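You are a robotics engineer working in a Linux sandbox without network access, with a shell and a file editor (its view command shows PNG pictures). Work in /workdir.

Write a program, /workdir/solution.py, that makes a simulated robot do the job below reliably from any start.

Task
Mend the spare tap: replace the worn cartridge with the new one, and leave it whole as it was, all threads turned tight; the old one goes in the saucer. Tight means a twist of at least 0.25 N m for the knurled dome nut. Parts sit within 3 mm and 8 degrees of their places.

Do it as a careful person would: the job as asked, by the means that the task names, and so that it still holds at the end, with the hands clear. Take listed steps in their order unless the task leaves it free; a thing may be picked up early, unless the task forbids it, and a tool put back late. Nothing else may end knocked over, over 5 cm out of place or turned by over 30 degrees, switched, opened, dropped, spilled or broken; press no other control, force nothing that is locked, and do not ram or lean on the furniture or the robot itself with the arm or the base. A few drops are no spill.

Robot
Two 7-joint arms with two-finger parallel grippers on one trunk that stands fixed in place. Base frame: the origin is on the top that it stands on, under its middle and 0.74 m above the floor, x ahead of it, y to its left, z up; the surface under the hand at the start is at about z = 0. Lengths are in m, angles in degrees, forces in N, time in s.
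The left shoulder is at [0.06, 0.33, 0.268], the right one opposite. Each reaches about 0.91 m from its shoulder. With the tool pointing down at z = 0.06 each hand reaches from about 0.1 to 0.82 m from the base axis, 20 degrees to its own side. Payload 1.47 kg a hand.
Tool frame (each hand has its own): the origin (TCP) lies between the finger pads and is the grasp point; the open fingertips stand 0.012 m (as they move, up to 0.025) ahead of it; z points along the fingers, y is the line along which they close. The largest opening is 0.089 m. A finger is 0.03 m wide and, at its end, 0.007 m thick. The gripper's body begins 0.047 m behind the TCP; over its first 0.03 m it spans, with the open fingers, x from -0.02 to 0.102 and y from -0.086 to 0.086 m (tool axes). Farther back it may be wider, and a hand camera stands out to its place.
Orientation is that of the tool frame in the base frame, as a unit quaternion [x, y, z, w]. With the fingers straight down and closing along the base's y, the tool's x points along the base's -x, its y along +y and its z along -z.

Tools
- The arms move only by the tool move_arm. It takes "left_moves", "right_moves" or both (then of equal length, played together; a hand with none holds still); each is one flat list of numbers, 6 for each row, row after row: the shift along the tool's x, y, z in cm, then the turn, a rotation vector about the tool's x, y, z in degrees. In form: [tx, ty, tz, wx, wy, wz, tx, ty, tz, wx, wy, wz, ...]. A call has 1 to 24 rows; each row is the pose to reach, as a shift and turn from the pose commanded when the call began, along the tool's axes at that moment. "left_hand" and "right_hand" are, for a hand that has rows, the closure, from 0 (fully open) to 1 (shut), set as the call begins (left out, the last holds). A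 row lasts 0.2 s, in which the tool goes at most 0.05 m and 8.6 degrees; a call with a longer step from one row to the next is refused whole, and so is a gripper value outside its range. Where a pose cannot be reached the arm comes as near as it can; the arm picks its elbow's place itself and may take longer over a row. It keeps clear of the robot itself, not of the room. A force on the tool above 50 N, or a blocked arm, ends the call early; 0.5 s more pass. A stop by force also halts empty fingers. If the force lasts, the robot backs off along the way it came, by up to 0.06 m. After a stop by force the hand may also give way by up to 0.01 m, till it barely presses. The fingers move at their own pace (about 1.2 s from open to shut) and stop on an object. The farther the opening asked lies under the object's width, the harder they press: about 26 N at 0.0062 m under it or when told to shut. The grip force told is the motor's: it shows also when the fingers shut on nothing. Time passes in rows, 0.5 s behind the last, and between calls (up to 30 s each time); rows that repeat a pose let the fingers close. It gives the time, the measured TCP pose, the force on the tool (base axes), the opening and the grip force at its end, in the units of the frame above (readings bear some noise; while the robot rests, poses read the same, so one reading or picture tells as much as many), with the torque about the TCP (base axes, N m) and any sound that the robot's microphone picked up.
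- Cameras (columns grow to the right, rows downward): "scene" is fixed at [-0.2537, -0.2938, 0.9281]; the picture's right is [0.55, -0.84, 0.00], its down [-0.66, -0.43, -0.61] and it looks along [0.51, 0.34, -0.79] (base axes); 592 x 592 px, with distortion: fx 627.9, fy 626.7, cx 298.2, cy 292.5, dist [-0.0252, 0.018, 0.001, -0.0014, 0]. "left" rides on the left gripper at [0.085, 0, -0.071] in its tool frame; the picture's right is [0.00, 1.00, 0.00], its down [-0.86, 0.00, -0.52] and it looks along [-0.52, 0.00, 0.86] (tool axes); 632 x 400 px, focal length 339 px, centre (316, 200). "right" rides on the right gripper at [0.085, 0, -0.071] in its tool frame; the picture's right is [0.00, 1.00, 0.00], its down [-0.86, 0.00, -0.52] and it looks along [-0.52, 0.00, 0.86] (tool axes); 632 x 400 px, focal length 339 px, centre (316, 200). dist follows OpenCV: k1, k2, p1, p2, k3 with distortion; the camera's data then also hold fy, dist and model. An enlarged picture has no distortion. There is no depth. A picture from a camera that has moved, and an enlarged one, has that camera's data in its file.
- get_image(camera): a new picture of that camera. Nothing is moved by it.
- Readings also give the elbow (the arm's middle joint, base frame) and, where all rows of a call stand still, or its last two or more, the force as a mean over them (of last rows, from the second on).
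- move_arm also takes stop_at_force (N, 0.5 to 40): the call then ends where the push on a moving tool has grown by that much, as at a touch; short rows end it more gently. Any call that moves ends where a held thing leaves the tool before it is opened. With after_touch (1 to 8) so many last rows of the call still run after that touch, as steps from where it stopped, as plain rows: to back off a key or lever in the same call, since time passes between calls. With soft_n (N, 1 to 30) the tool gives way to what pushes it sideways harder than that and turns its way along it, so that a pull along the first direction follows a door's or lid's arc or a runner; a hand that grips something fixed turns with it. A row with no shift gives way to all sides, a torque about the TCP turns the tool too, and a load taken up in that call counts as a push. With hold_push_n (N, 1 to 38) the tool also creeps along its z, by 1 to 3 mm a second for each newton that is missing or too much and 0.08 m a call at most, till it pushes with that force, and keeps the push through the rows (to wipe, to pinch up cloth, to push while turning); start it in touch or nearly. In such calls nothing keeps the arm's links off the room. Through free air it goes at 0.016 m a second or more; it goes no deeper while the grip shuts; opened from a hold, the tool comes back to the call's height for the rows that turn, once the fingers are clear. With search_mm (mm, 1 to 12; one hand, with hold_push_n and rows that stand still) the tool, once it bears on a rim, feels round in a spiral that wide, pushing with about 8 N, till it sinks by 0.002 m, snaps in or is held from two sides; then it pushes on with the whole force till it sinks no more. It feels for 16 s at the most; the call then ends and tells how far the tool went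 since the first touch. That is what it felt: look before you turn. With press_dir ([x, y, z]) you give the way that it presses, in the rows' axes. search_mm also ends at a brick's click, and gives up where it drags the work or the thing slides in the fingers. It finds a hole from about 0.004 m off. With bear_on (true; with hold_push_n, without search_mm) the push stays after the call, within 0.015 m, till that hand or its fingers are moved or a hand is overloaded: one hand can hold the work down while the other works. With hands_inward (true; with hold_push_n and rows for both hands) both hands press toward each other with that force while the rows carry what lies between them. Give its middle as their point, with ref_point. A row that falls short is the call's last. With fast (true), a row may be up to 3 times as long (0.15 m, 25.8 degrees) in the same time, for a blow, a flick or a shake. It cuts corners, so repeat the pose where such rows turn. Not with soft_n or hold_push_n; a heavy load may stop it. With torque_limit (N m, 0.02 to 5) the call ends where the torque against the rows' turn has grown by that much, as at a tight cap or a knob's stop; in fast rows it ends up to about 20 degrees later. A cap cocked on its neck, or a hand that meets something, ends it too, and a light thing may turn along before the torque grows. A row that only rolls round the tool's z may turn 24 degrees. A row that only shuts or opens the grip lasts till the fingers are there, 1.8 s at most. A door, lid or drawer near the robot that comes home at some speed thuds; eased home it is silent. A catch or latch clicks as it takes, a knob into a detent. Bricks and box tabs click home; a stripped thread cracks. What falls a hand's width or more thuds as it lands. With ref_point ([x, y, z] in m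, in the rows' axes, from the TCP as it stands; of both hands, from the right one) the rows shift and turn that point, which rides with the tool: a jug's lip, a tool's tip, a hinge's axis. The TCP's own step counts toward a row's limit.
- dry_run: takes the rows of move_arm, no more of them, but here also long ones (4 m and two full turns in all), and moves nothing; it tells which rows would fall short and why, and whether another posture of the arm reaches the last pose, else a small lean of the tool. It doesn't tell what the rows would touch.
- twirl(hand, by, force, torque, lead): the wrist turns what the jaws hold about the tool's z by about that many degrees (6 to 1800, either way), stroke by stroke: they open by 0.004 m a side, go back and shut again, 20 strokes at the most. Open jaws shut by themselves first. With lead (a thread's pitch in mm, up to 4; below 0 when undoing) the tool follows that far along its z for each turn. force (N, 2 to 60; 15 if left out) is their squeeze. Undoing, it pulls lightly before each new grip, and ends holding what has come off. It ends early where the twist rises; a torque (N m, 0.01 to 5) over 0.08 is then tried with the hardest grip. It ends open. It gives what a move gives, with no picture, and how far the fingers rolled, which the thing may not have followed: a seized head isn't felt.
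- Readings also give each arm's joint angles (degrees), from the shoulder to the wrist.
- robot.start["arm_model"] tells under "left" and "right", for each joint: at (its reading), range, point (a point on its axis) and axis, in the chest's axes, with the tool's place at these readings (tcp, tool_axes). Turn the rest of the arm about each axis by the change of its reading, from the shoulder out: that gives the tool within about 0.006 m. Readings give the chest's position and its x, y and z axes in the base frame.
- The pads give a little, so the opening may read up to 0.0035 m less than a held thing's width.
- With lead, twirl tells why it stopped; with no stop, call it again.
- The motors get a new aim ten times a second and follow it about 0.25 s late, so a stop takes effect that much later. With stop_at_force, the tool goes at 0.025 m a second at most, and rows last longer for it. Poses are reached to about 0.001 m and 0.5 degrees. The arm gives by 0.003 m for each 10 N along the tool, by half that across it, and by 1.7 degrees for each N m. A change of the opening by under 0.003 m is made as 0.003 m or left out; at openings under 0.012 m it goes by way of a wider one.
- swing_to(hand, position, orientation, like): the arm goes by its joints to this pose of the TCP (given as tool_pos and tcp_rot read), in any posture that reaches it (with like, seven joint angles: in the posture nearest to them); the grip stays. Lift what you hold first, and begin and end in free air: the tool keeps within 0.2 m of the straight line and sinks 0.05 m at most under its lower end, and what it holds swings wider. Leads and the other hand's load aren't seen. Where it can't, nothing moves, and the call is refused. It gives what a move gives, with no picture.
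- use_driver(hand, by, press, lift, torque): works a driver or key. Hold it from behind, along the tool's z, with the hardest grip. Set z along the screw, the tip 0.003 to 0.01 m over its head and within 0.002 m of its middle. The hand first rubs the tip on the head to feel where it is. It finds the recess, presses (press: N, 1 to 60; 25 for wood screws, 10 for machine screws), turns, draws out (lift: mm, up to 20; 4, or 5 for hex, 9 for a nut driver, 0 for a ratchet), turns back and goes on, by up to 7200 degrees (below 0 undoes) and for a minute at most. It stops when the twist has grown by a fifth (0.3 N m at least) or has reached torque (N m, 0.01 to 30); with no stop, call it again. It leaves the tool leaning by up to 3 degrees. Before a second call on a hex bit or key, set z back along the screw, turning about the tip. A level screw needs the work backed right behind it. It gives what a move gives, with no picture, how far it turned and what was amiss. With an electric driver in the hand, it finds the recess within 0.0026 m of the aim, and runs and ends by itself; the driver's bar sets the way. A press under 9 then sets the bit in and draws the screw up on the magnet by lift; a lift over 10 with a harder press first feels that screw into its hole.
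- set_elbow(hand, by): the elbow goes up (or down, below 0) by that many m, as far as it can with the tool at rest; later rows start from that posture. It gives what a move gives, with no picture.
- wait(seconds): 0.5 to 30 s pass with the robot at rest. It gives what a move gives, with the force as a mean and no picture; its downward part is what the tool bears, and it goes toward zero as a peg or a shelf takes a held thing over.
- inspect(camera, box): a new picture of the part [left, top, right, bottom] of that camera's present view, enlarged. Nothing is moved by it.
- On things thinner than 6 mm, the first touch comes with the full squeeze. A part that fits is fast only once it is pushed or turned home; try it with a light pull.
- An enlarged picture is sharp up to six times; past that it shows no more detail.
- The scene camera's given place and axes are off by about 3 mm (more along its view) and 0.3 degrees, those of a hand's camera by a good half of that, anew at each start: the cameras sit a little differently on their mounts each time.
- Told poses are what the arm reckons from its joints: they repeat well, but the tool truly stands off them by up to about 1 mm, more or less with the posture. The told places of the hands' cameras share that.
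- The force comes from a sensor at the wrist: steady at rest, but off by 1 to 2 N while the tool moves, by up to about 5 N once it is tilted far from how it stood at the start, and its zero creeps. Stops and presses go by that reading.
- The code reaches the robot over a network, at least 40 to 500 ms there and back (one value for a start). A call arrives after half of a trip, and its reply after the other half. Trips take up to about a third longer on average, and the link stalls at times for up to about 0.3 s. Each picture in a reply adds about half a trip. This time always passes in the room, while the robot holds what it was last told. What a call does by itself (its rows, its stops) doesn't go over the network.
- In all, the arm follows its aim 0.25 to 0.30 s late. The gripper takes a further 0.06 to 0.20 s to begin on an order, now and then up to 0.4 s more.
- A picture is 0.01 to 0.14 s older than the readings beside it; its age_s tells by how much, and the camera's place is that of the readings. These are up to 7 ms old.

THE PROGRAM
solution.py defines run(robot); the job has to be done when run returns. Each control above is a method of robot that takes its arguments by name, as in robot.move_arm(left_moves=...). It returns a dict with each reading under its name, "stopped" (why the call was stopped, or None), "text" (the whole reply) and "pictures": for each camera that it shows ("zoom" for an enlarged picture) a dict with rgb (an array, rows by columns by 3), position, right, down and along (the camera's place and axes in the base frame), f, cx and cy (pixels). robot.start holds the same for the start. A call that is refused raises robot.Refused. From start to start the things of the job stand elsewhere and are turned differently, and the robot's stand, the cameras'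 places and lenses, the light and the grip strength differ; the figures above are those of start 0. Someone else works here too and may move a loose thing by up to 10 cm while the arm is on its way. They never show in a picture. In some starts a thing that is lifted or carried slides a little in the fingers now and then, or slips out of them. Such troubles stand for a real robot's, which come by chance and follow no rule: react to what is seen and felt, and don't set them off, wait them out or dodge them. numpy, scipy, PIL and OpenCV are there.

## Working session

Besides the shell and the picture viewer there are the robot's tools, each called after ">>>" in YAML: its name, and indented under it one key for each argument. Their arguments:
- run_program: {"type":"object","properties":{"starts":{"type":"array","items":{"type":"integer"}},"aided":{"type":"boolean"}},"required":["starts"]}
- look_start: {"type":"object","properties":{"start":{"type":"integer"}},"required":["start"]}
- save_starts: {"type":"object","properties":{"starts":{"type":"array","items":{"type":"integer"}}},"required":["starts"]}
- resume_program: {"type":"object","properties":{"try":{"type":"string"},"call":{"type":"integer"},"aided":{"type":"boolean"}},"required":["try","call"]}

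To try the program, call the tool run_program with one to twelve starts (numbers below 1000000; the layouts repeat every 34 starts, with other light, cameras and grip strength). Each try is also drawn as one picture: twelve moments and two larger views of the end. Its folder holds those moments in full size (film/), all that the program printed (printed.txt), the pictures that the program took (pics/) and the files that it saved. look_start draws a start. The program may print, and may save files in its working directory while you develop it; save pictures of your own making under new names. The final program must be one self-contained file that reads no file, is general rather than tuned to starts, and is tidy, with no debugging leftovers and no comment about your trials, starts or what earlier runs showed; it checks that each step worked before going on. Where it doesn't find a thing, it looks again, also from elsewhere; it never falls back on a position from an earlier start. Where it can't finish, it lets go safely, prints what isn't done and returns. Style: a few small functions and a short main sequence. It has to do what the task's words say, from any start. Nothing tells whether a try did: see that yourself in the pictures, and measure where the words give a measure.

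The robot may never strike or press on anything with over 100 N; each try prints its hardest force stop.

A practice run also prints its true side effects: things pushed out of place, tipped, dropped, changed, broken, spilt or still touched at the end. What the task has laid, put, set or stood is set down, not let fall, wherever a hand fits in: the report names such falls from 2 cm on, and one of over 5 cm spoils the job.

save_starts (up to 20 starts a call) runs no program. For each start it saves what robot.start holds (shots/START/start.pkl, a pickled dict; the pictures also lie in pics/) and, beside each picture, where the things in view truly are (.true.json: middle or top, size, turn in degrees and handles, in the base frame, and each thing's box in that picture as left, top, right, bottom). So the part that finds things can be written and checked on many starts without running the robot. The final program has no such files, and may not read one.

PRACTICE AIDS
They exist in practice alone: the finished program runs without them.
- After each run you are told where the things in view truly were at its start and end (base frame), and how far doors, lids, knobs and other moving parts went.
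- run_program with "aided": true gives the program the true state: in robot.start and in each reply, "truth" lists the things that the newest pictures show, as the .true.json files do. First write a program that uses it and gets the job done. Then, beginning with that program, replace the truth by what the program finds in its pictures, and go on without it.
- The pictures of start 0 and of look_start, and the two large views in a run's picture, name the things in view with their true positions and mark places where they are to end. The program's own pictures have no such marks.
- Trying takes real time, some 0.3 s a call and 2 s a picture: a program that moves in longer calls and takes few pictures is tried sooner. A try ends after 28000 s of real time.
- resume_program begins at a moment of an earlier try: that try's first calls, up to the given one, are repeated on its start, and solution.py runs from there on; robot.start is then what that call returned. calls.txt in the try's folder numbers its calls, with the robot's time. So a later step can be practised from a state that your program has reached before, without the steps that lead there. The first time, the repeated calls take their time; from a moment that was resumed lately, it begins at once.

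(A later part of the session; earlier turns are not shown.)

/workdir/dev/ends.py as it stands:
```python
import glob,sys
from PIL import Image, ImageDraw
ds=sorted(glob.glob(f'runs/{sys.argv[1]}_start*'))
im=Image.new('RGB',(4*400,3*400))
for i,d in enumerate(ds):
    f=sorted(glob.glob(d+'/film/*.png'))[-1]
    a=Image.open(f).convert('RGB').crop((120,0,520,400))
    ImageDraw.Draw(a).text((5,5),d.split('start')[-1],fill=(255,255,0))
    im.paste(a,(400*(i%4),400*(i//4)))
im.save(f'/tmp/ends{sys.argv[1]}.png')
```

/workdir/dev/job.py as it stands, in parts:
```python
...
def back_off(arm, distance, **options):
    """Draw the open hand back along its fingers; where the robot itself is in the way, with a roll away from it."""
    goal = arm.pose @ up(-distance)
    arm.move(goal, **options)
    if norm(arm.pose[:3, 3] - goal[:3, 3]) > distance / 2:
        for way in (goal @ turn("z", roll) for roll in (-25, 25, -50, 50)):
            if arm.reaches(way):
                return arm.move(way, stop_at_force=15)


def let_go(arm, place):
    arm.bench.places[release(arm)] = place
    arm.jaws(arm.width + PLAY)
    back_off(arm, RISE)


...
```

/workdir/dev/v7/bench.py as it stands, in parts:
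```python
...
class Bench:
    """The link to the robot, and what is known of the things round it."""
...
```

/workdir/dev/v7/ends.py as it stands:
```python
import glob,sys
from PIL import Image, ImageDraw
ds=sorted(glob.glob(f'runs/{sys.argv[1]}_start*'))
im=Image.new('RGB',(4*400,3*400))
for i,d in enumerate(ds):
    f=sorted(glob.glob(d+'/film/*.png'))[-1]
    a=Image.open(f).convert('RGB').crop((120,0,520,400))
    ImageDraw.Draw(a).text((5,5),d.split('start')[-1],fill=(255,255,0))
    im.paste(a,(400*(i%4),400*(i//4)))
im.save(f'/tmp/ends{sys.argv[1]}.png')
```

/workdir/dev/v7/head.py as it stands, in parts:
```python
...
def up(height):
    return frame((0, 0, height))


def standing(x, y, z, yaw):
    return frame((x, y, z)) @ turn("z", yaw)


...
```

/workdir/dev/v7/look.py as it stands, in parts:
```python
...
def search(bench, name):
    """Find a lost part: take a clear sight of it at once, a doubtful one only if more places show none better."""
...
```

```bash
cd /workdir && python3 - <<'EOF'
import glob,re
n=0;worst=[]
for f in glob.glob('runs/*/log.txt'):
    for l in open(f):
        m=re.search(r"move_arm . \{'(?:left|right)_hand': ([0-9.e-]+)\}.* o ([0-9.]+) g ([0-9.-]+)",l)
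        if m:
            c=float(m.group(1)); o=float(m.group(2))
            if c<0.85:
                n+=1; worst.append((round(o-0.089*(1-c),4),f,l[:60]))
worst.sort(reverse=True); print(n, worst[:6], worst[-3:])
EOF
cat > dev/off541.py <<'EOF'

# ---- dev only
def run(robot):
    bench = Bench(robot)
    arm = bench.arms[0]
    bench.places["tap"] = standing(.08, .17, 0, -90)
    seat = up(0.114) @ bench.places["tap"]
    arm.holds, arm.grip, arm.width = "nut", inv(seat) @ arm.pose, 0.051
    let_go(arm, seat)
    print(arm["tool_pos"], arm["opening"], arm["joint angles"], arm["wrist_force"], bench.state["stopped"], bench.state["time_s"])
EOF
./mk.sh job.py off541.py
```

```text
4590 [(0.0016, 'runs/018_start202/log.txt', "150 251.4 move_arm l {'left_hand': 0.6853932584269663} p [ 0"), (0.0016, 'runs/018_start188/log.txt', "220 325.8 move_arm r {'right_hand': 0.6853932584269663} p [0"), (0.0009, 'runs/026_start341/log.txt', "102 171.4 move_arm l {'left_hand': 0.6853932584269663} p [0."), (0.0008, 'runs/027_start354/log.txt', "97 152.7 move_arm l {'left_hand': 0.6853932584269663} p [0.3"), (0.0008, 'runs/021_start243/log.txt', "149 224.4 move_arm l {'left_hand': 0.6853932584269663} p [ 0"), (0.0007, 'runs/022_start239/log.txt', "224 333.8 move_arm l {'left_hand': 0.6853932584269663} p [ 0")] [(-0.0181, 'runs/019_start214/log.txt', "150 234.3 move_arm l {'left_hand': 0.0} p [0.065  0.6275 0.4"), (-0.0189, 'runs/019_start211/log.txt', "166 226.5 move_arm l {'left_hand': 0.0} p [0.2182 0.3535 0.2"), (-0.0226, 'runs/019_start217/log.txt', "168 254.4 move_arm l {'left_hand': 0.0} p [0.193  0.2322 0.2")]
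```

>>> resume_program:
  try: "runs/044_start541"
  call: 441

```text
start 541: the program ran to its end; ended at 695 s after 6 calls; force stops 1, the hardest at 50 N; side effects: none; picture: runs/048_start541/film.png
truly, at the start (base frame, m): new cartridge middle [0.18, 0.292, 0.033], turned -117.0 degrees; knurled dome nut middle [0.08, 0.17, 0.128], turned 90.0 degrees; tap handle middle [0.08, 0.135, 0.165], turned 90.0 degrees; scrap tray top [0.06, 0.46, 0.004], turned 90.0 degrees
truly, at the end (base frame, m): new cartridge middle [0.081, 0.17, 0.129], turned 93.0 degrees; knurled dome nut middle [0.08, 0.17, 0.128], turned -84.0 degrees; tap handle middle [0.159, 0.158, 0.021], turned 133.0 degrees; worn cartridge middle [0.056, 0.458, 0.037], turned -107.0 degrees; scrap tray top [0.06, 0.46, 0.004], turned 90.0 degrees; leaflet middle [-0.221, 0.203, 0.133], turned 98.0 degrees; saucer middle [0.06, 0.46, 0.012], turned 90.0 degrees
[0.0801 0.1666 0.2323] 0.0683 [ 69.    4.8  19.3 111.1  -1.8  63.7 -78.8] [0.2 0.3 0.7] None 694.5
```

```bash
cd /workdir && ./mk.sh job.py && awk 'length>120' solution.py | wc -l; cat runs/048_start541/calls.txt | tail -8
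```

```text
0
440 687.2 s move_arm
441 687.8 s swing_to
442 689.5 s move_arm
443 690.3 s move_arm
444 690.4 s dry_run
445 690.4 s dry_run
446 690.5 s dry_run
447 694.5 s move_arm
```

```bash
cd /workdir && sed -i 's/for roll in (-25, 25, -50, 50)):/for roll in (-25, 25, -50, 50, -75, 75)):/' dev/job.py && ./mk.sh job.py && awk 'length>120' solution.py | wc -l && mkdir -p dev/v8 && cp dev/{head,kin,parts,arm,see,bench,look,job}.py solution.py dev/v8/ && diff dev/v7/solution.py solution.py; md5sum solution.py; python3 -c "
print([(s, s%34) for s in [575,609,596,525,484,485,486,487,488,489,490,492]])"
```

```text
0
1129a1130,1132
>         if arm["opening"] > width + PLAY + 0.006:
>             arm.jaws(arm["opening"] + PLAY)
>             raise Trouble(f"the {arm.side} hand is still round something")
1202a1206,1215
> def back_off(arm, distance, **options):
>     """Draw the open hand back along its fingers; where the robot itself is in the way, with a roll away from it."""
>     goal = arm.pose @ up(-distance)
>     arm.move(goal, **options)
>     if norm(arm.pose[:3, 3] - goal[:3, 3]) > distance / 2:
>         for way in (goal @ turn("z", roll) for roll in (-25, 25, -50, 50, -75, 75)):
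>             if arm.reaches(way):
>                 return arm.move(way, stop_at_force=15)
> 
> 
1206c1219
<     arm.move(arm.pose @ up(-RISE))
---
>     back_off(arm, RISE)
1464c1477
<             arm.move(arm.pose @ up(-0.06), stop_at_force=15)
---
>             back_off(arm, 0.06, stop_at_force=15)
10c9f6a11a66ce65b6a40118a0903a3e  solution.py
[(575, 31), (609, 31), (596, 18), (525, 15), (484, 8), (485, 9), (486, 10), (487, 11), (488, 12), (489, 13), (490, 14), (492, 16)]
```

>>> run_program:
  starts: [575,609,596,525,484,485,486,487,488,489,490,492]

```text
start 575: the program ran to its end; ended at 672 s after 427 calls; force stops 0; side effects: none; picture: runs/049_start575/film.png
truly, at the start (base frame, m): new cartridge middle [0.18, 0.292, 0.033], turned -117.0 degrees; knurled dome nut middle [0.08, 0.17, 0.128], turned 90.0 degrees; tap handle middle [0.08, 0.135, 0.165], turned 90.0 degrees; scrap tray top [0.06, 0.46, 0.004], turned 90.0 degrees
truly, at the end (base frame, m): knurled dome nut middle [0.08, 0.17, 0.128], turned 119.0 degrees; tap handle middle [0.079, 0.135, 0.165], turned 89.0 degrees; worn cartridge middle [0.065, 0.455, 0.037], turned -137.0 degrees; scrap tray top [0.06, 0.46, 0.004], turned 90.0 degrees; leaflet middle [-0.221, 0.203, 0.133], turned 98.0 degrees; saucer middle [0.06, 0.46, 0.012], turned 90.0 degrees
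Trying to fit the new cartridge: the new cartridge is not where it should be.
Trying to screw the nut on tight: the nut is not where it should be.
The tap is mended.

start 609: the program ran to its end; ended at 1780 s after 1354 calls; force stops 0; side effects: tap cartridge on the floor; picture: runs/049_start609/film.png
truly, at the start (base frame, m): new cartridge middle [0.18, 0.292, 0.033], turned -117.0 degrees; knurled dome nut middle [0.08, 0.17, 0.128], turned 90.0 degrees; tap handle middle [0.08, 0.135, 0.165], turned 90.0 degrees; scrap tray top [0.06, 0.46, 0.004], turned 90.0 degrees
truly, at the end (base frame, m): knurled dome nut middle [0.22, 0.011, 0.015], turned 97.0 degrees; tap handle middle [0.217, 0.167, 0.021], turned 40.0 degrees; worn cartridge middle [0.056, 0.459, 0.037], turned -131.0 degrees; scrap tray top [0.06, 0.46, 0.004], turned 90.0 degrees; leaflet middle [-0.221, 0.203, 0.133], turned 98.0 degrees; saucer middle [0.06, 0.46, 0.012], turned 90.0 degrees
Trying to take off the handle: the handle is not where it should be.
Trying to fit the new cartridge: the new cartridge is not where it should be.
Trying to fit the new cartridge: the new cartridge is nowhere to be seen.
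Trying to fit the new cartridge: the new cartridge is nowhere to be seen.
Trying to fit the new cartridge: the new cartridge is nowhere to be seen.
Trying to fit the new cartridge: the new cartridge is nowhere to be seen.
Trying to fit the new cartridge: the new cartridge is nowhere to be seen.
Trying to fit the new cartridge: the new cartridge is nowhere to be seen.
Trying to fit the new cartridge: the new cartridge is nowhere to be seen.
Trying to fit the new cartridge: the new cartridge is nowhere to be seen.
Trying to fit the new cartridge: the new cartridge is nowhere to be seen.
Trying to fit the new cartridge: the new cartridge is nowhere to be seen.
Trying to fit the new cartridge: the new cartridge is nowhere to be seen.
Not done: fit the new cartridge, screw the nut on tight, press the handle on.

start 596: the program ran to its end; ended at 515 s after 312 calls; force stops 0; side effects: none; picture: runs/049_start596/film.png
truly, at the start (base frame, m): new cartridge middle [0.245, 0.303, 0.033], turned -146.0 degrees; knurled dome nut middle [0.08, 0.17, 0.128], turned 90.0 degrees; tap handle middle [0.08, 0.135, 0.165], turned 90.0 degrees
truly, at the end (base frame, m): knurled dome nut middle [0.08, 0.17, 0.128], turned 110.0 degrees; tap handle middle [0.08, 0.135, 0.165], turned 90.0 degrees; worn cartridge middle [0.059, 0.463, 0.037], turned -133.0 degrees; scrap tray top [0.06, 0.46, 0.004], turned 90.0 degrees; leaflet middle [-0.215, 0.143, 0.133], turned 101.0 degrees; saucer middle [0.06, 0.46, 0.012], turned 90.0 degrees
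Trying to screw the nut on tight: the nut is not where it should be.
The tap is mended.

start 525: the program ran to its end; ended at 367 s after 231 calls; force stops 0; side effects: none; picture: runs/049_start525/film.png
truly, at the start (base frame, m): new cartridge middle [0.29, 0.127, 0.033], turned 101.0 degrees; knurled dome nut middle [0.13, 0.02, 0.128], turned 90.0 degrees; tap handle middle [0.13, -0.015, 0.165], turned 90.0 degrees; scrap tray top [0.241, 0.292, 0.004], turned -139.0 degrees; saucer middle [0.241, 0.292, 0.012], turned -139.0 degrees
truly, at the end (base frame, m): new cartridge middle [0.131, 0.02, 0.129], turned 91.0 degrees; knurled dome nut middle [0.13, 0.02, 0.128], turned 166.0 degrees; tap handle middle [0.13, -0.015, 0.165], turned 90.0 degrees; worn cartridge middle [0.239, 0.291, 0.037], turned 88.0 degrees; scrap tray top [0.241, 0.292, 0.004], turned -139.0 degrees; leaflet middle [-0.173, 0.002, 0.133], turned 93.0 degrees; saucer middle [0.241, 0.292, 0.012], turned -139.0 degrees
The tap is mended.

start 484: the program ran to its end; ended at 459 s after 233 calls; force stops 0; side effects: none; picture: runs/049_start484/film.png
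truly, at the start (base frame, m): new cartridge middle [0.039, 0.094, 0.033], turned -101.0 degrees; knurled dome nut middle [0.17, 0.13, 0.128], turned -90.0 degrees; tap handle middle [0.17, 0.165, 0.165], turned -90.0 degrees; scrap tray top [0.19, -0.16, 0.004], turned -90.0 degrees; leaflet middle [0.429, 0.096, 0.133], turned -100.0 degrees
truly, at the end (base frame, m): knurled dome nut middle [0.17, 0.13, 0.128], turned 63.0 degrees; tap handle middle [0.17, 0.165, 0.165], turned -89.0 degrees; worn cartridge middle [0.186, -0.162, 0.037], turned -99.0 degrees; scrap tray top [0.19, -0.16, 0.004], turned -90.0 degrees; leaflet middle [0.429, 0.096, 0.133], turned -100.0 degrees; saucer middle [0.19, -0.16, 0.012], turned -90.0 degrees
The tap is mended.

start 485: the program ran to its end; ended at 408 s after 245 calls; force stops 0; side effects: none; picture: runs/049_start485/film.png
truly, at the start (base frame, m): new cartridge middle [0.005, -0.125, 0.033], turned -60.0 degrees; knurled dome nut middle [0.17, -0.02, 0.128], turned -90.0 degrees; tap handle middle [0.17, 0.015, 0.165], turned -90.0 degrees; scrap tray top [0.178, -0.196, 0.004], turned 79.0 degrees; leaflet middle [0.464, -0.054, 0.133], turned -100.0 degrees; tape measure middle [0.52, -0.49, 0.033], turned -70.0 degrees
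truly, at the end (base frame, m): knurled dome nut middle [0.17, -0.02, 0.128], turned -30.0 degrees; tap handle middle [0.17, 0.015, 0.165], turned -89.0 degrees; worn cartridge middle [0.175, -0.194, 0.037], turned -118.0 degrees; scrap tray top [0.178, -0.196, 0.004], turned 79.0 degrees; saucer middle [0.178, -0.196, 0.012], turned 79.0 degrees; leaflet middle [0.464, -0.054, 0.133], turned -100.0 degrees
The tap is mended.

start 486: the program ran to its end; ended at 368 s after 240 calls; force stops 0; side effects: none; picture: runs/049_start486/film.png
truly, at the start (base frame, m): new cartridge middle [0.043, -0.111, 0.033], turned -139.0 degrees; knurled dome nut middle [0.17, 0.08, 0.128], turned -90.0 degrees; tap handle middle [0.17, 0.115, 0.165], turned -90.0 degrees; leaflet middle [0.404, 0.155, 0.133], turned -81.0 degrees
truly, at the end (base frame, m): knurled dome nut middle [0.17, 0.08, 0.128], turned -14.0 degrees; tap handle middle [0.17, 0.115, 0.165], turned -89.0 degrees; worn cartridge middle [0.17, -0.104, 0.037], turned -119.0 degrees; scrap tray top [0.172, -0.104, 0.004], turned -21.0 degrees; leaflet middle [0.404, 0.155, 0.133], turned -81.0 degrees; saucer middle [0.172, -0.104, 0.012], turned -21.0 degrees
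The tap is mended.

start 487: the program ran to its end; ended at 694 s after 398 calls; force stops 0; side effects: none; picture: runs/049_start487/film.png
truly, at the start (base frame, m): new cartridge middle [0.109, -0.061, 0.033], turned 48.0 degrees; knurled dome nut middle [0.17, 0.08, 0.128], turned -90.0 degrees; tap handle middle [0.17, 0.115, 0.165], turned -90.0 degrees; scrap tray top [0.19, -0.21, 0.004], turned -90.0 degrees; leaflet middle [0.43, -0.032, 0.133], turned -94.0 degrees
truly, at the end (base frame, m): knurled dome nut middle [0.17, 0.08, 0.128], turned 69.0 degrees; tap handle middle [0.17, 0.115, 0.165], turned -89.0 degrees; worn cartridge middle [0.188, -0.212, 0.037], turned -129.0 degrees; scrap tray top [0.191, -0.21, 0.004], turned -91.0 degrees; leaflet middle [0.43, -0.032, 0.133], turned -94.0 degrees; saucer middle [0.191, -0.21, 0.012], turned -91.0 degrees
Trying to take off the handle: the handle is not where it should be.
Trying to press the handle on: the handle is not where it should be.
The tap is mended.

start 488: the program ran to its end; ended at 630 s after 336 calls; force stops 0; side effects: none; picture: runs/049_start488/film.png
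truly, at the start (base frame, m): new cartridge middle [0.263, -0.022, 0.033], turned 152.0 degrees; knurled dome nut middle [0.17, 0.08, 0.128], turned -90.0 degrees; tap handle middle [0.17, 0.115, 0.165], turned -90.0 degrees; leaflet middle [0.479, 0.085, 0.133], turned -97.0 degrees
truly, at the end (base frame, m): knurled dome nut middle [0.17, 0.08, 0.128], turned -116.0 degrees; tap handle middle [0.17, 0.115, 0.165], turned -91.0 degrees; worn cartridge middle [0.188, -0.213, 0.037], turned -135.0 degrees; scrap tray top [0.19, -0.21, 0.004], turned -90.0 degrees; leaflet middle [0.481, 0.085, 0.133], turned -97.0 degrees; saucer middle [0.19, -0.21, 0.012], turned -90.0 degrees
Trying to fit the new cartridge: the new cartridge is not where it should be.
Trying to fit the new cartridge: the new cartridge is not where it should be.
The tap is mended.

start 489: the program ran to its end; ended at 464 s after 286 calls; force stops 0; side effects: none; picture: runs/049_start489/film.png
truly, at the start (base frame, m): new cartridge middle [0.075, 0.207, 0.033], turned 177.0 degrees; knurled dome nut middle [0.17, 0.08, 0.128], turned -90.0 degrees; tap handle middle [0.17, 0.115, 0.165], turned -90.0 degrees; scrap tray top [0.19, -0.21, 0.004], turned -90.0 degrees; leaflet middle [0.45, 0.003, 0.133], turned -86.0 degrees
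truly, at the end (base frame, m): knurled dome nut middle [0.17, 0.08, 0.128], turned 22.0 degrees; tap handle middle [0.17, 0.115, 0.165], turned -90.0 degrees; worn cartridge middle [0.187, -0.208, 0.037], turned -105.0 degrees; scrap tray top [0.19, -0.21, 0.004], turned -90.0 degrees; leaflet middle [0.45, 0.003, 0.133], turned -86.0 degrees; saucer middle [0.19, -0.21, 0.012], turned -90.0 degrees
The tap is mended.

start 490: the program ran to its end; ended at 381 s after 239 calls; force stops 0; side effects: none; picture: runs/049_start490/film.png
truly, at the start (base frame, m): new cartridge middle [0.195, -0.036, 0.033], turned -95.0 degrees; knurled dome nut middle [0.17, 0.13, 0.128], turned -90.0 degrees; tap handle middle [0.17, 0.165, 0.165], turned -90.0 degrees; scrap tray top [0.083, -0.15, 0.004], turned -166.0 degrees; leaflet middle [0.478, 0.199, 0.133], turned -95.0 degrees
truly, at the end (base frame, m): knurled dome nut middle [0.17, 0.13, 0.128], turned 23.0 degrees; tap handle middle [0.17, 0.165, 0.165], turned -90.0 degrees; worn cartridge middle [0.081, -0.149, 0.037], turned -131.0 degrees; scrap tray top [0.083, -0.15, 0.004], turned -166.0 degrees; leaflet middle [0.478, 0.199, 0.133], turned -95.0 degrees; saucer middle [0.083, -0.15, 0.012], turned -166.0 degrees
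The tap is mended.

start 492: the program ran to its end; ended at 477 s after 264 calls; force stops 0; side effects: none; picture: runs/049_start492/film.png
truly, at the start (base frame, m): new cartridge middle [0.076, -0.108, 0.033], turned -99.0 degrees; knurled dome nut middle [0.17, 0.08, 0.128], turned -90.0 degrees; tap handle middle [0.17, 0.115, 0.165], turned -90.0 degrees; scrap tray top [0.19, -0.21, 0.004], turned -90.0 degrees; leaflet middle [0.445, -0.018, 0.133], turned -93.0 degrees; saucer middle [0.19, -0.21, 0.012], turned -90.0 degrees
truly, at the end (base frame, m): knurled dome nut middle [0.17, 0.08, 0.128], turned -54.0 degrees; tap handle middle [0.17, 0.115, 0.165], turned -90.0 degrees; worn cartridge middle [0.189, -0.208, 0.037], turned -79.0 degrees; scrap tray top [0.19, -0.21, 0.004], turned -90.0 degrees; leaflet middle [0.445, -0.018, 0.133], turned -93.0 degrees; saucer middle [0.19, -0.21, 0.012], turned -90.0 degrees
Trying to fit the new cartridge: the new cartridge is not where it should be.
The tap is mended.
```

```bash
cd /workdir && python3 dev/ends.py 049; md5sum solution.py; grep -n "get_image" runs/049_start609/calls.txt | sed -n 20,45p | tr '\n' ';'; ls runs/049_start609/film
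```

```text
10c9f6a11a66ce65b6a40118a0903a3e  solution.py
187:187 301.2 s get_image;192:192 306.6 s get_image;202:202 330.4 s get_image;212:212 350.0 s get_image;230:230 380.6 s get_image;234:234 384.5 s get_image;238:238 389.1 s get_image;243:243 393.1 s get_image;246:246 396.2 s get_image;249:249 399.9 s get_image;250:250 400.2 s get_image;254:254 405.6 s get_image;260:260 411.9 s get_image;265:265 419.2 s get_image;272:272 430.7 s get_image;275:275 434.4 s get_image;279:279 440.1 s get_image;280:280 440.4 s get_image;287:287 454.0 s get_image;294:294 464.2 s get_image;299:299 470.6 s get_image;304:304 475.4 s get_image;308:308 480.4 s get_image;312:312 485.6 s get_image;313:313 485.9 s get_image;317:317 490.0 s get_image;00_0s.png
01_72s.png
02_195s.png
03_384s.png
04_601s.png
05_738s.png
06_954s.png
07_1206s.png
08_1378s.png
09_1506s.png
10_1675s.png
11_1780s.png
```

View /tmp/ends049.png

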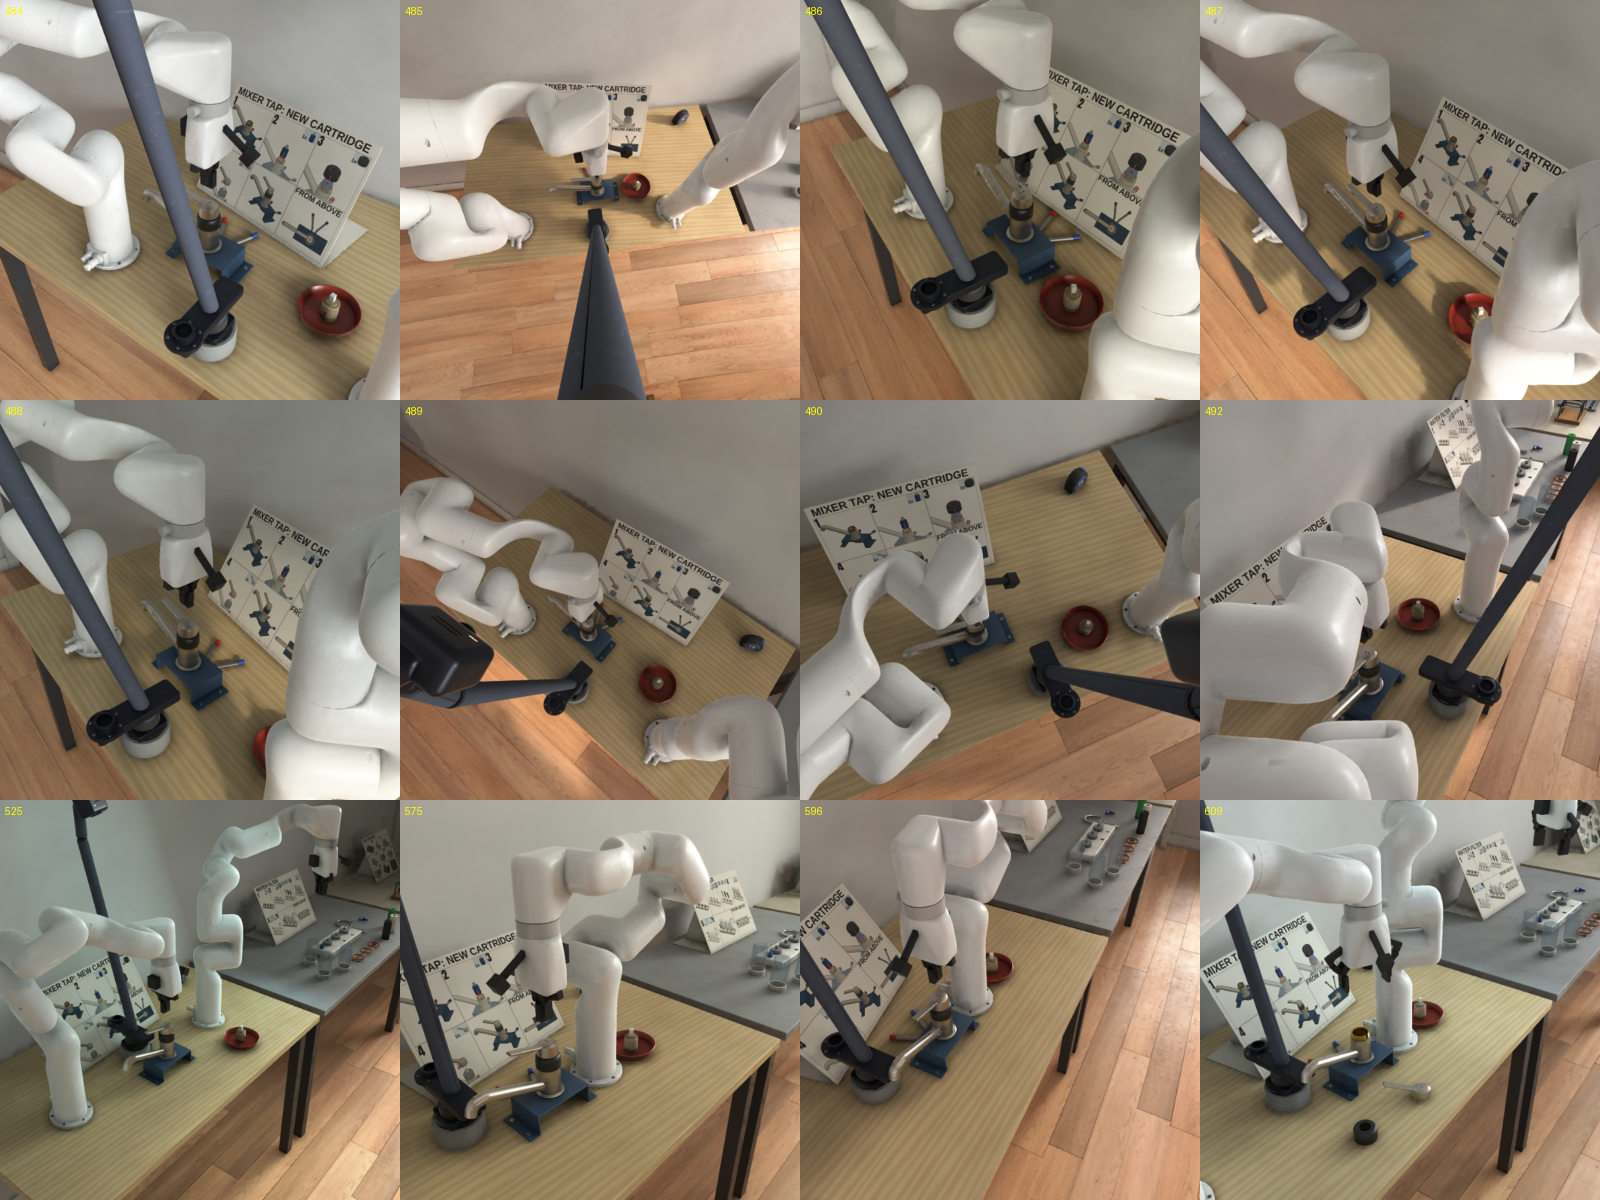

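View /workdir/runs/049_start609/film.png

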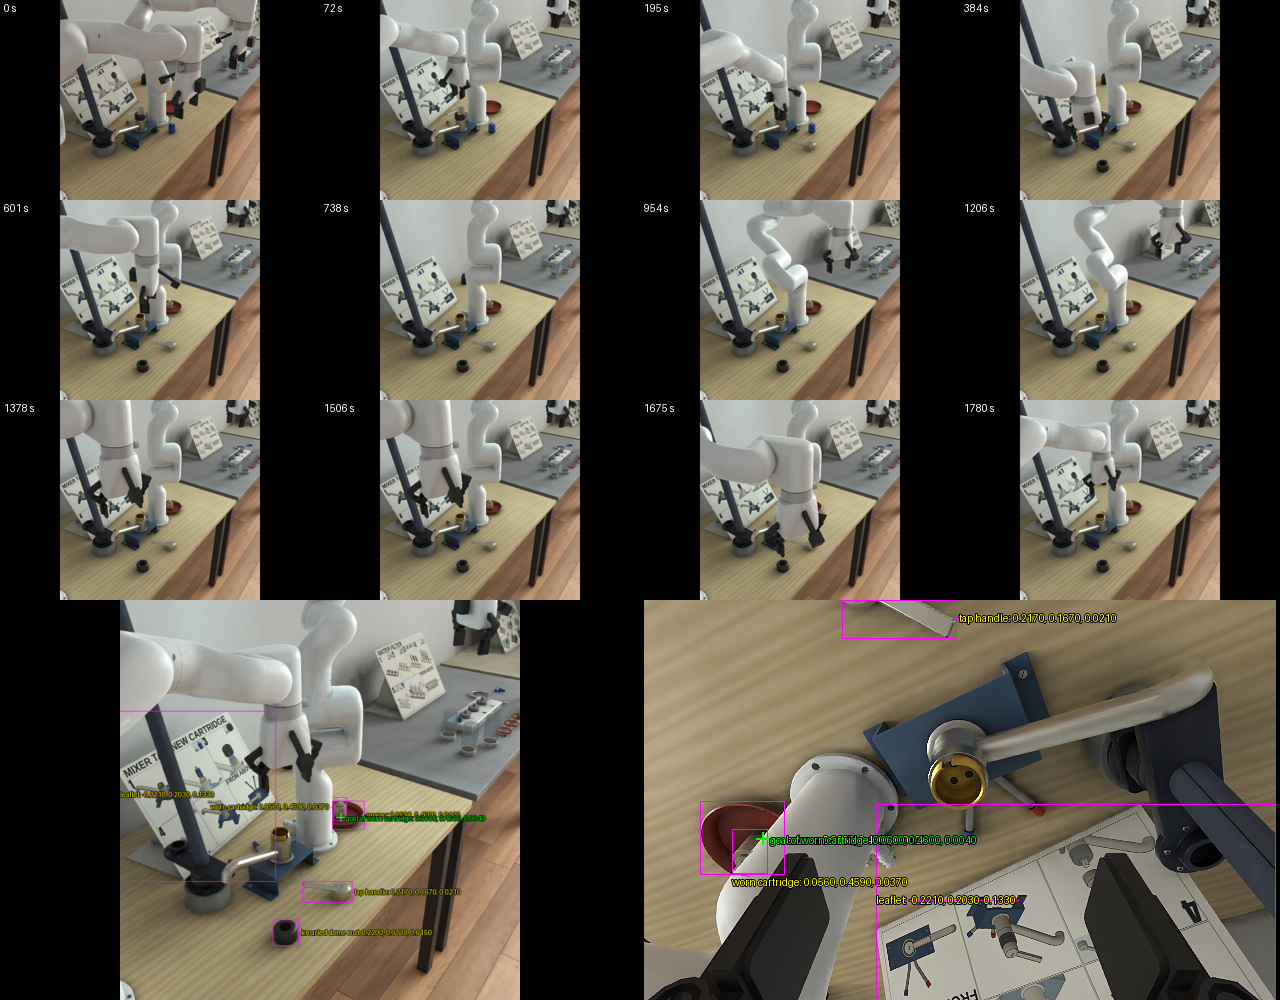

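```bash
cd /workdir && sed -n 200,234p runs/049_start609/calls.txt | tr '\n' ';'; echo; ls runs/049_start609/pics/*.png | xargs -n1 basename | sort -n | awk -F_ '$1>=195 && $1<=262' | tr '\n' ' '; python3 - <<'EOF'
import glob,os,cv2,numpy as np
fs=sorted(glob.glob('/workdir/runs/049_start609/pics/*.png'),key=lambda f:int(os.path.basename(f).split('_')[0]))
fs=[f for f in fs if 200<=int(os.path.basename(f).split('_')[0])<=265 and 'zoom' not in f][:9]
T=[]
for f in fs:
    im=cv2.resize(cv2.imread(f),(474,300)); cv2.putText(im,os.path.basename(f),(4,16),0,.5,(0,255,255),1); T.append(im)
while len(T)%3: T.append(T[0]*0)
cv2.imwrite('/tmp/l609.png',np.vstack([np.hstack(T[i:i+3]) for i in range(0,len(T),3)]))
EOF
echo; grep -n -i "truth\|pickle\|imwrite\|aided\|dev only\|debug\|[^_a-z.]open(" solution.py; grep -c "" solution.py; grep -n "print(" solution.py; python3 -m pyflakes solution.py 2>/dev/null | head; cmp solution.py runs/049_start609/solution.py && echo same_as_tried
```

```text
200 330.0 s swing_to;201 330.2 s dry_run;202 330.4 s get_image;203 330.7 s inspect;204 335.9 s swing_to;205 338.4 s swing_to;206 340.9 s move_arm;207 343.5 s swing_to;208 345.8 s swing_to;209 347.6 s swing_to;210 349.6 s swing_to;211 349.8 s dry_run;212 350.0 s get_image;213 350.3 s inspect;214 352.6 s move_arm;215 355.4 s move_arm;216 357.4 s move_arm;217 362.1 s move_arm;218 365.2 s swing_to;219 366.3 s swing_to;220 367.3 s swing_to;221 368.4 s swing_to;222 369.5 s swing_to;223 370.6 s swing_to;224 372.1 s swing_to;225 373.6 s move_arm;226 376.7 s move_arm;227 378.9 s move_arm;228 380.2 s swing_to;229 380.4 s dry_run;230 380.6 s get_image;231 380.8 s inspect;232 384.1 s swing_to;233 384.3 s dry_run;234 384.5 s get_image;
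210_left.png 211_zoom.png 212_zoom.png 218_left.png 219_zoom.png 220_left.png 221_zoom.png 226_left.png 227_zoom.png 243_left.png 244_zoom.png 254_right.png 255_zoom.png 
1510
1495:            print(f"Trying to {title(step)}: {trouble}.")
1510:    print(f"Not done: {', '.join(map(title, steps))}." if steps else "The tap is mended.")
same_as_tried
```

View /tmp/l609.png

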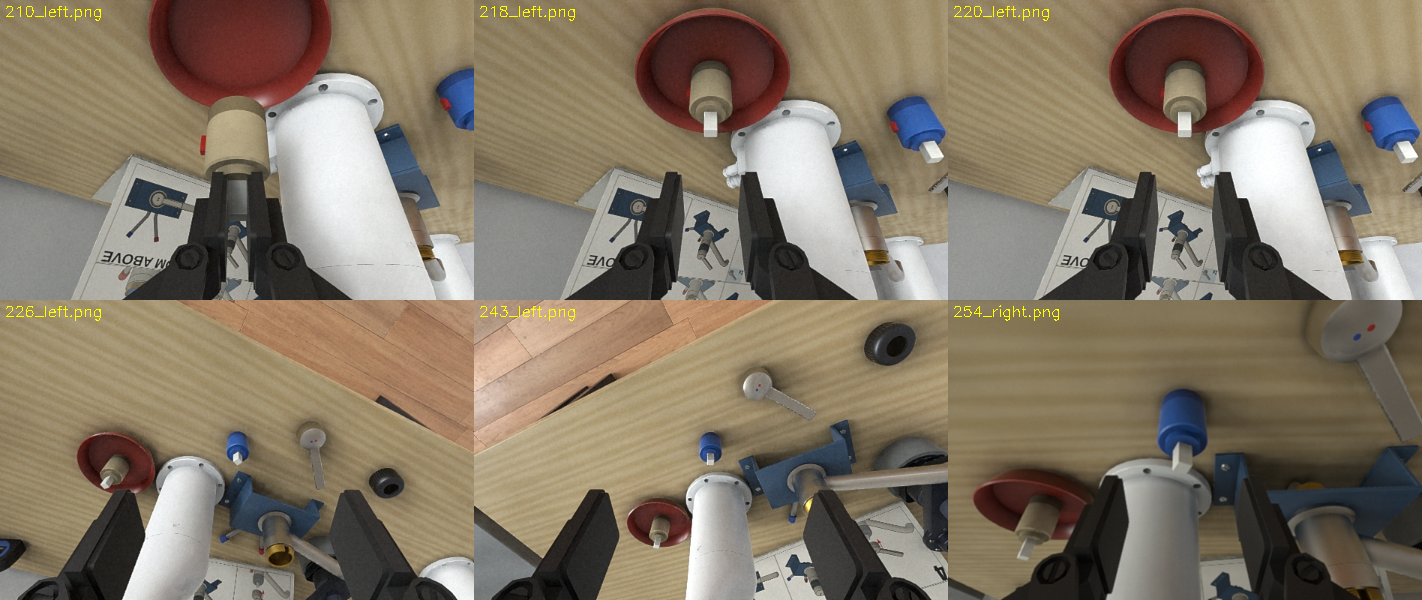

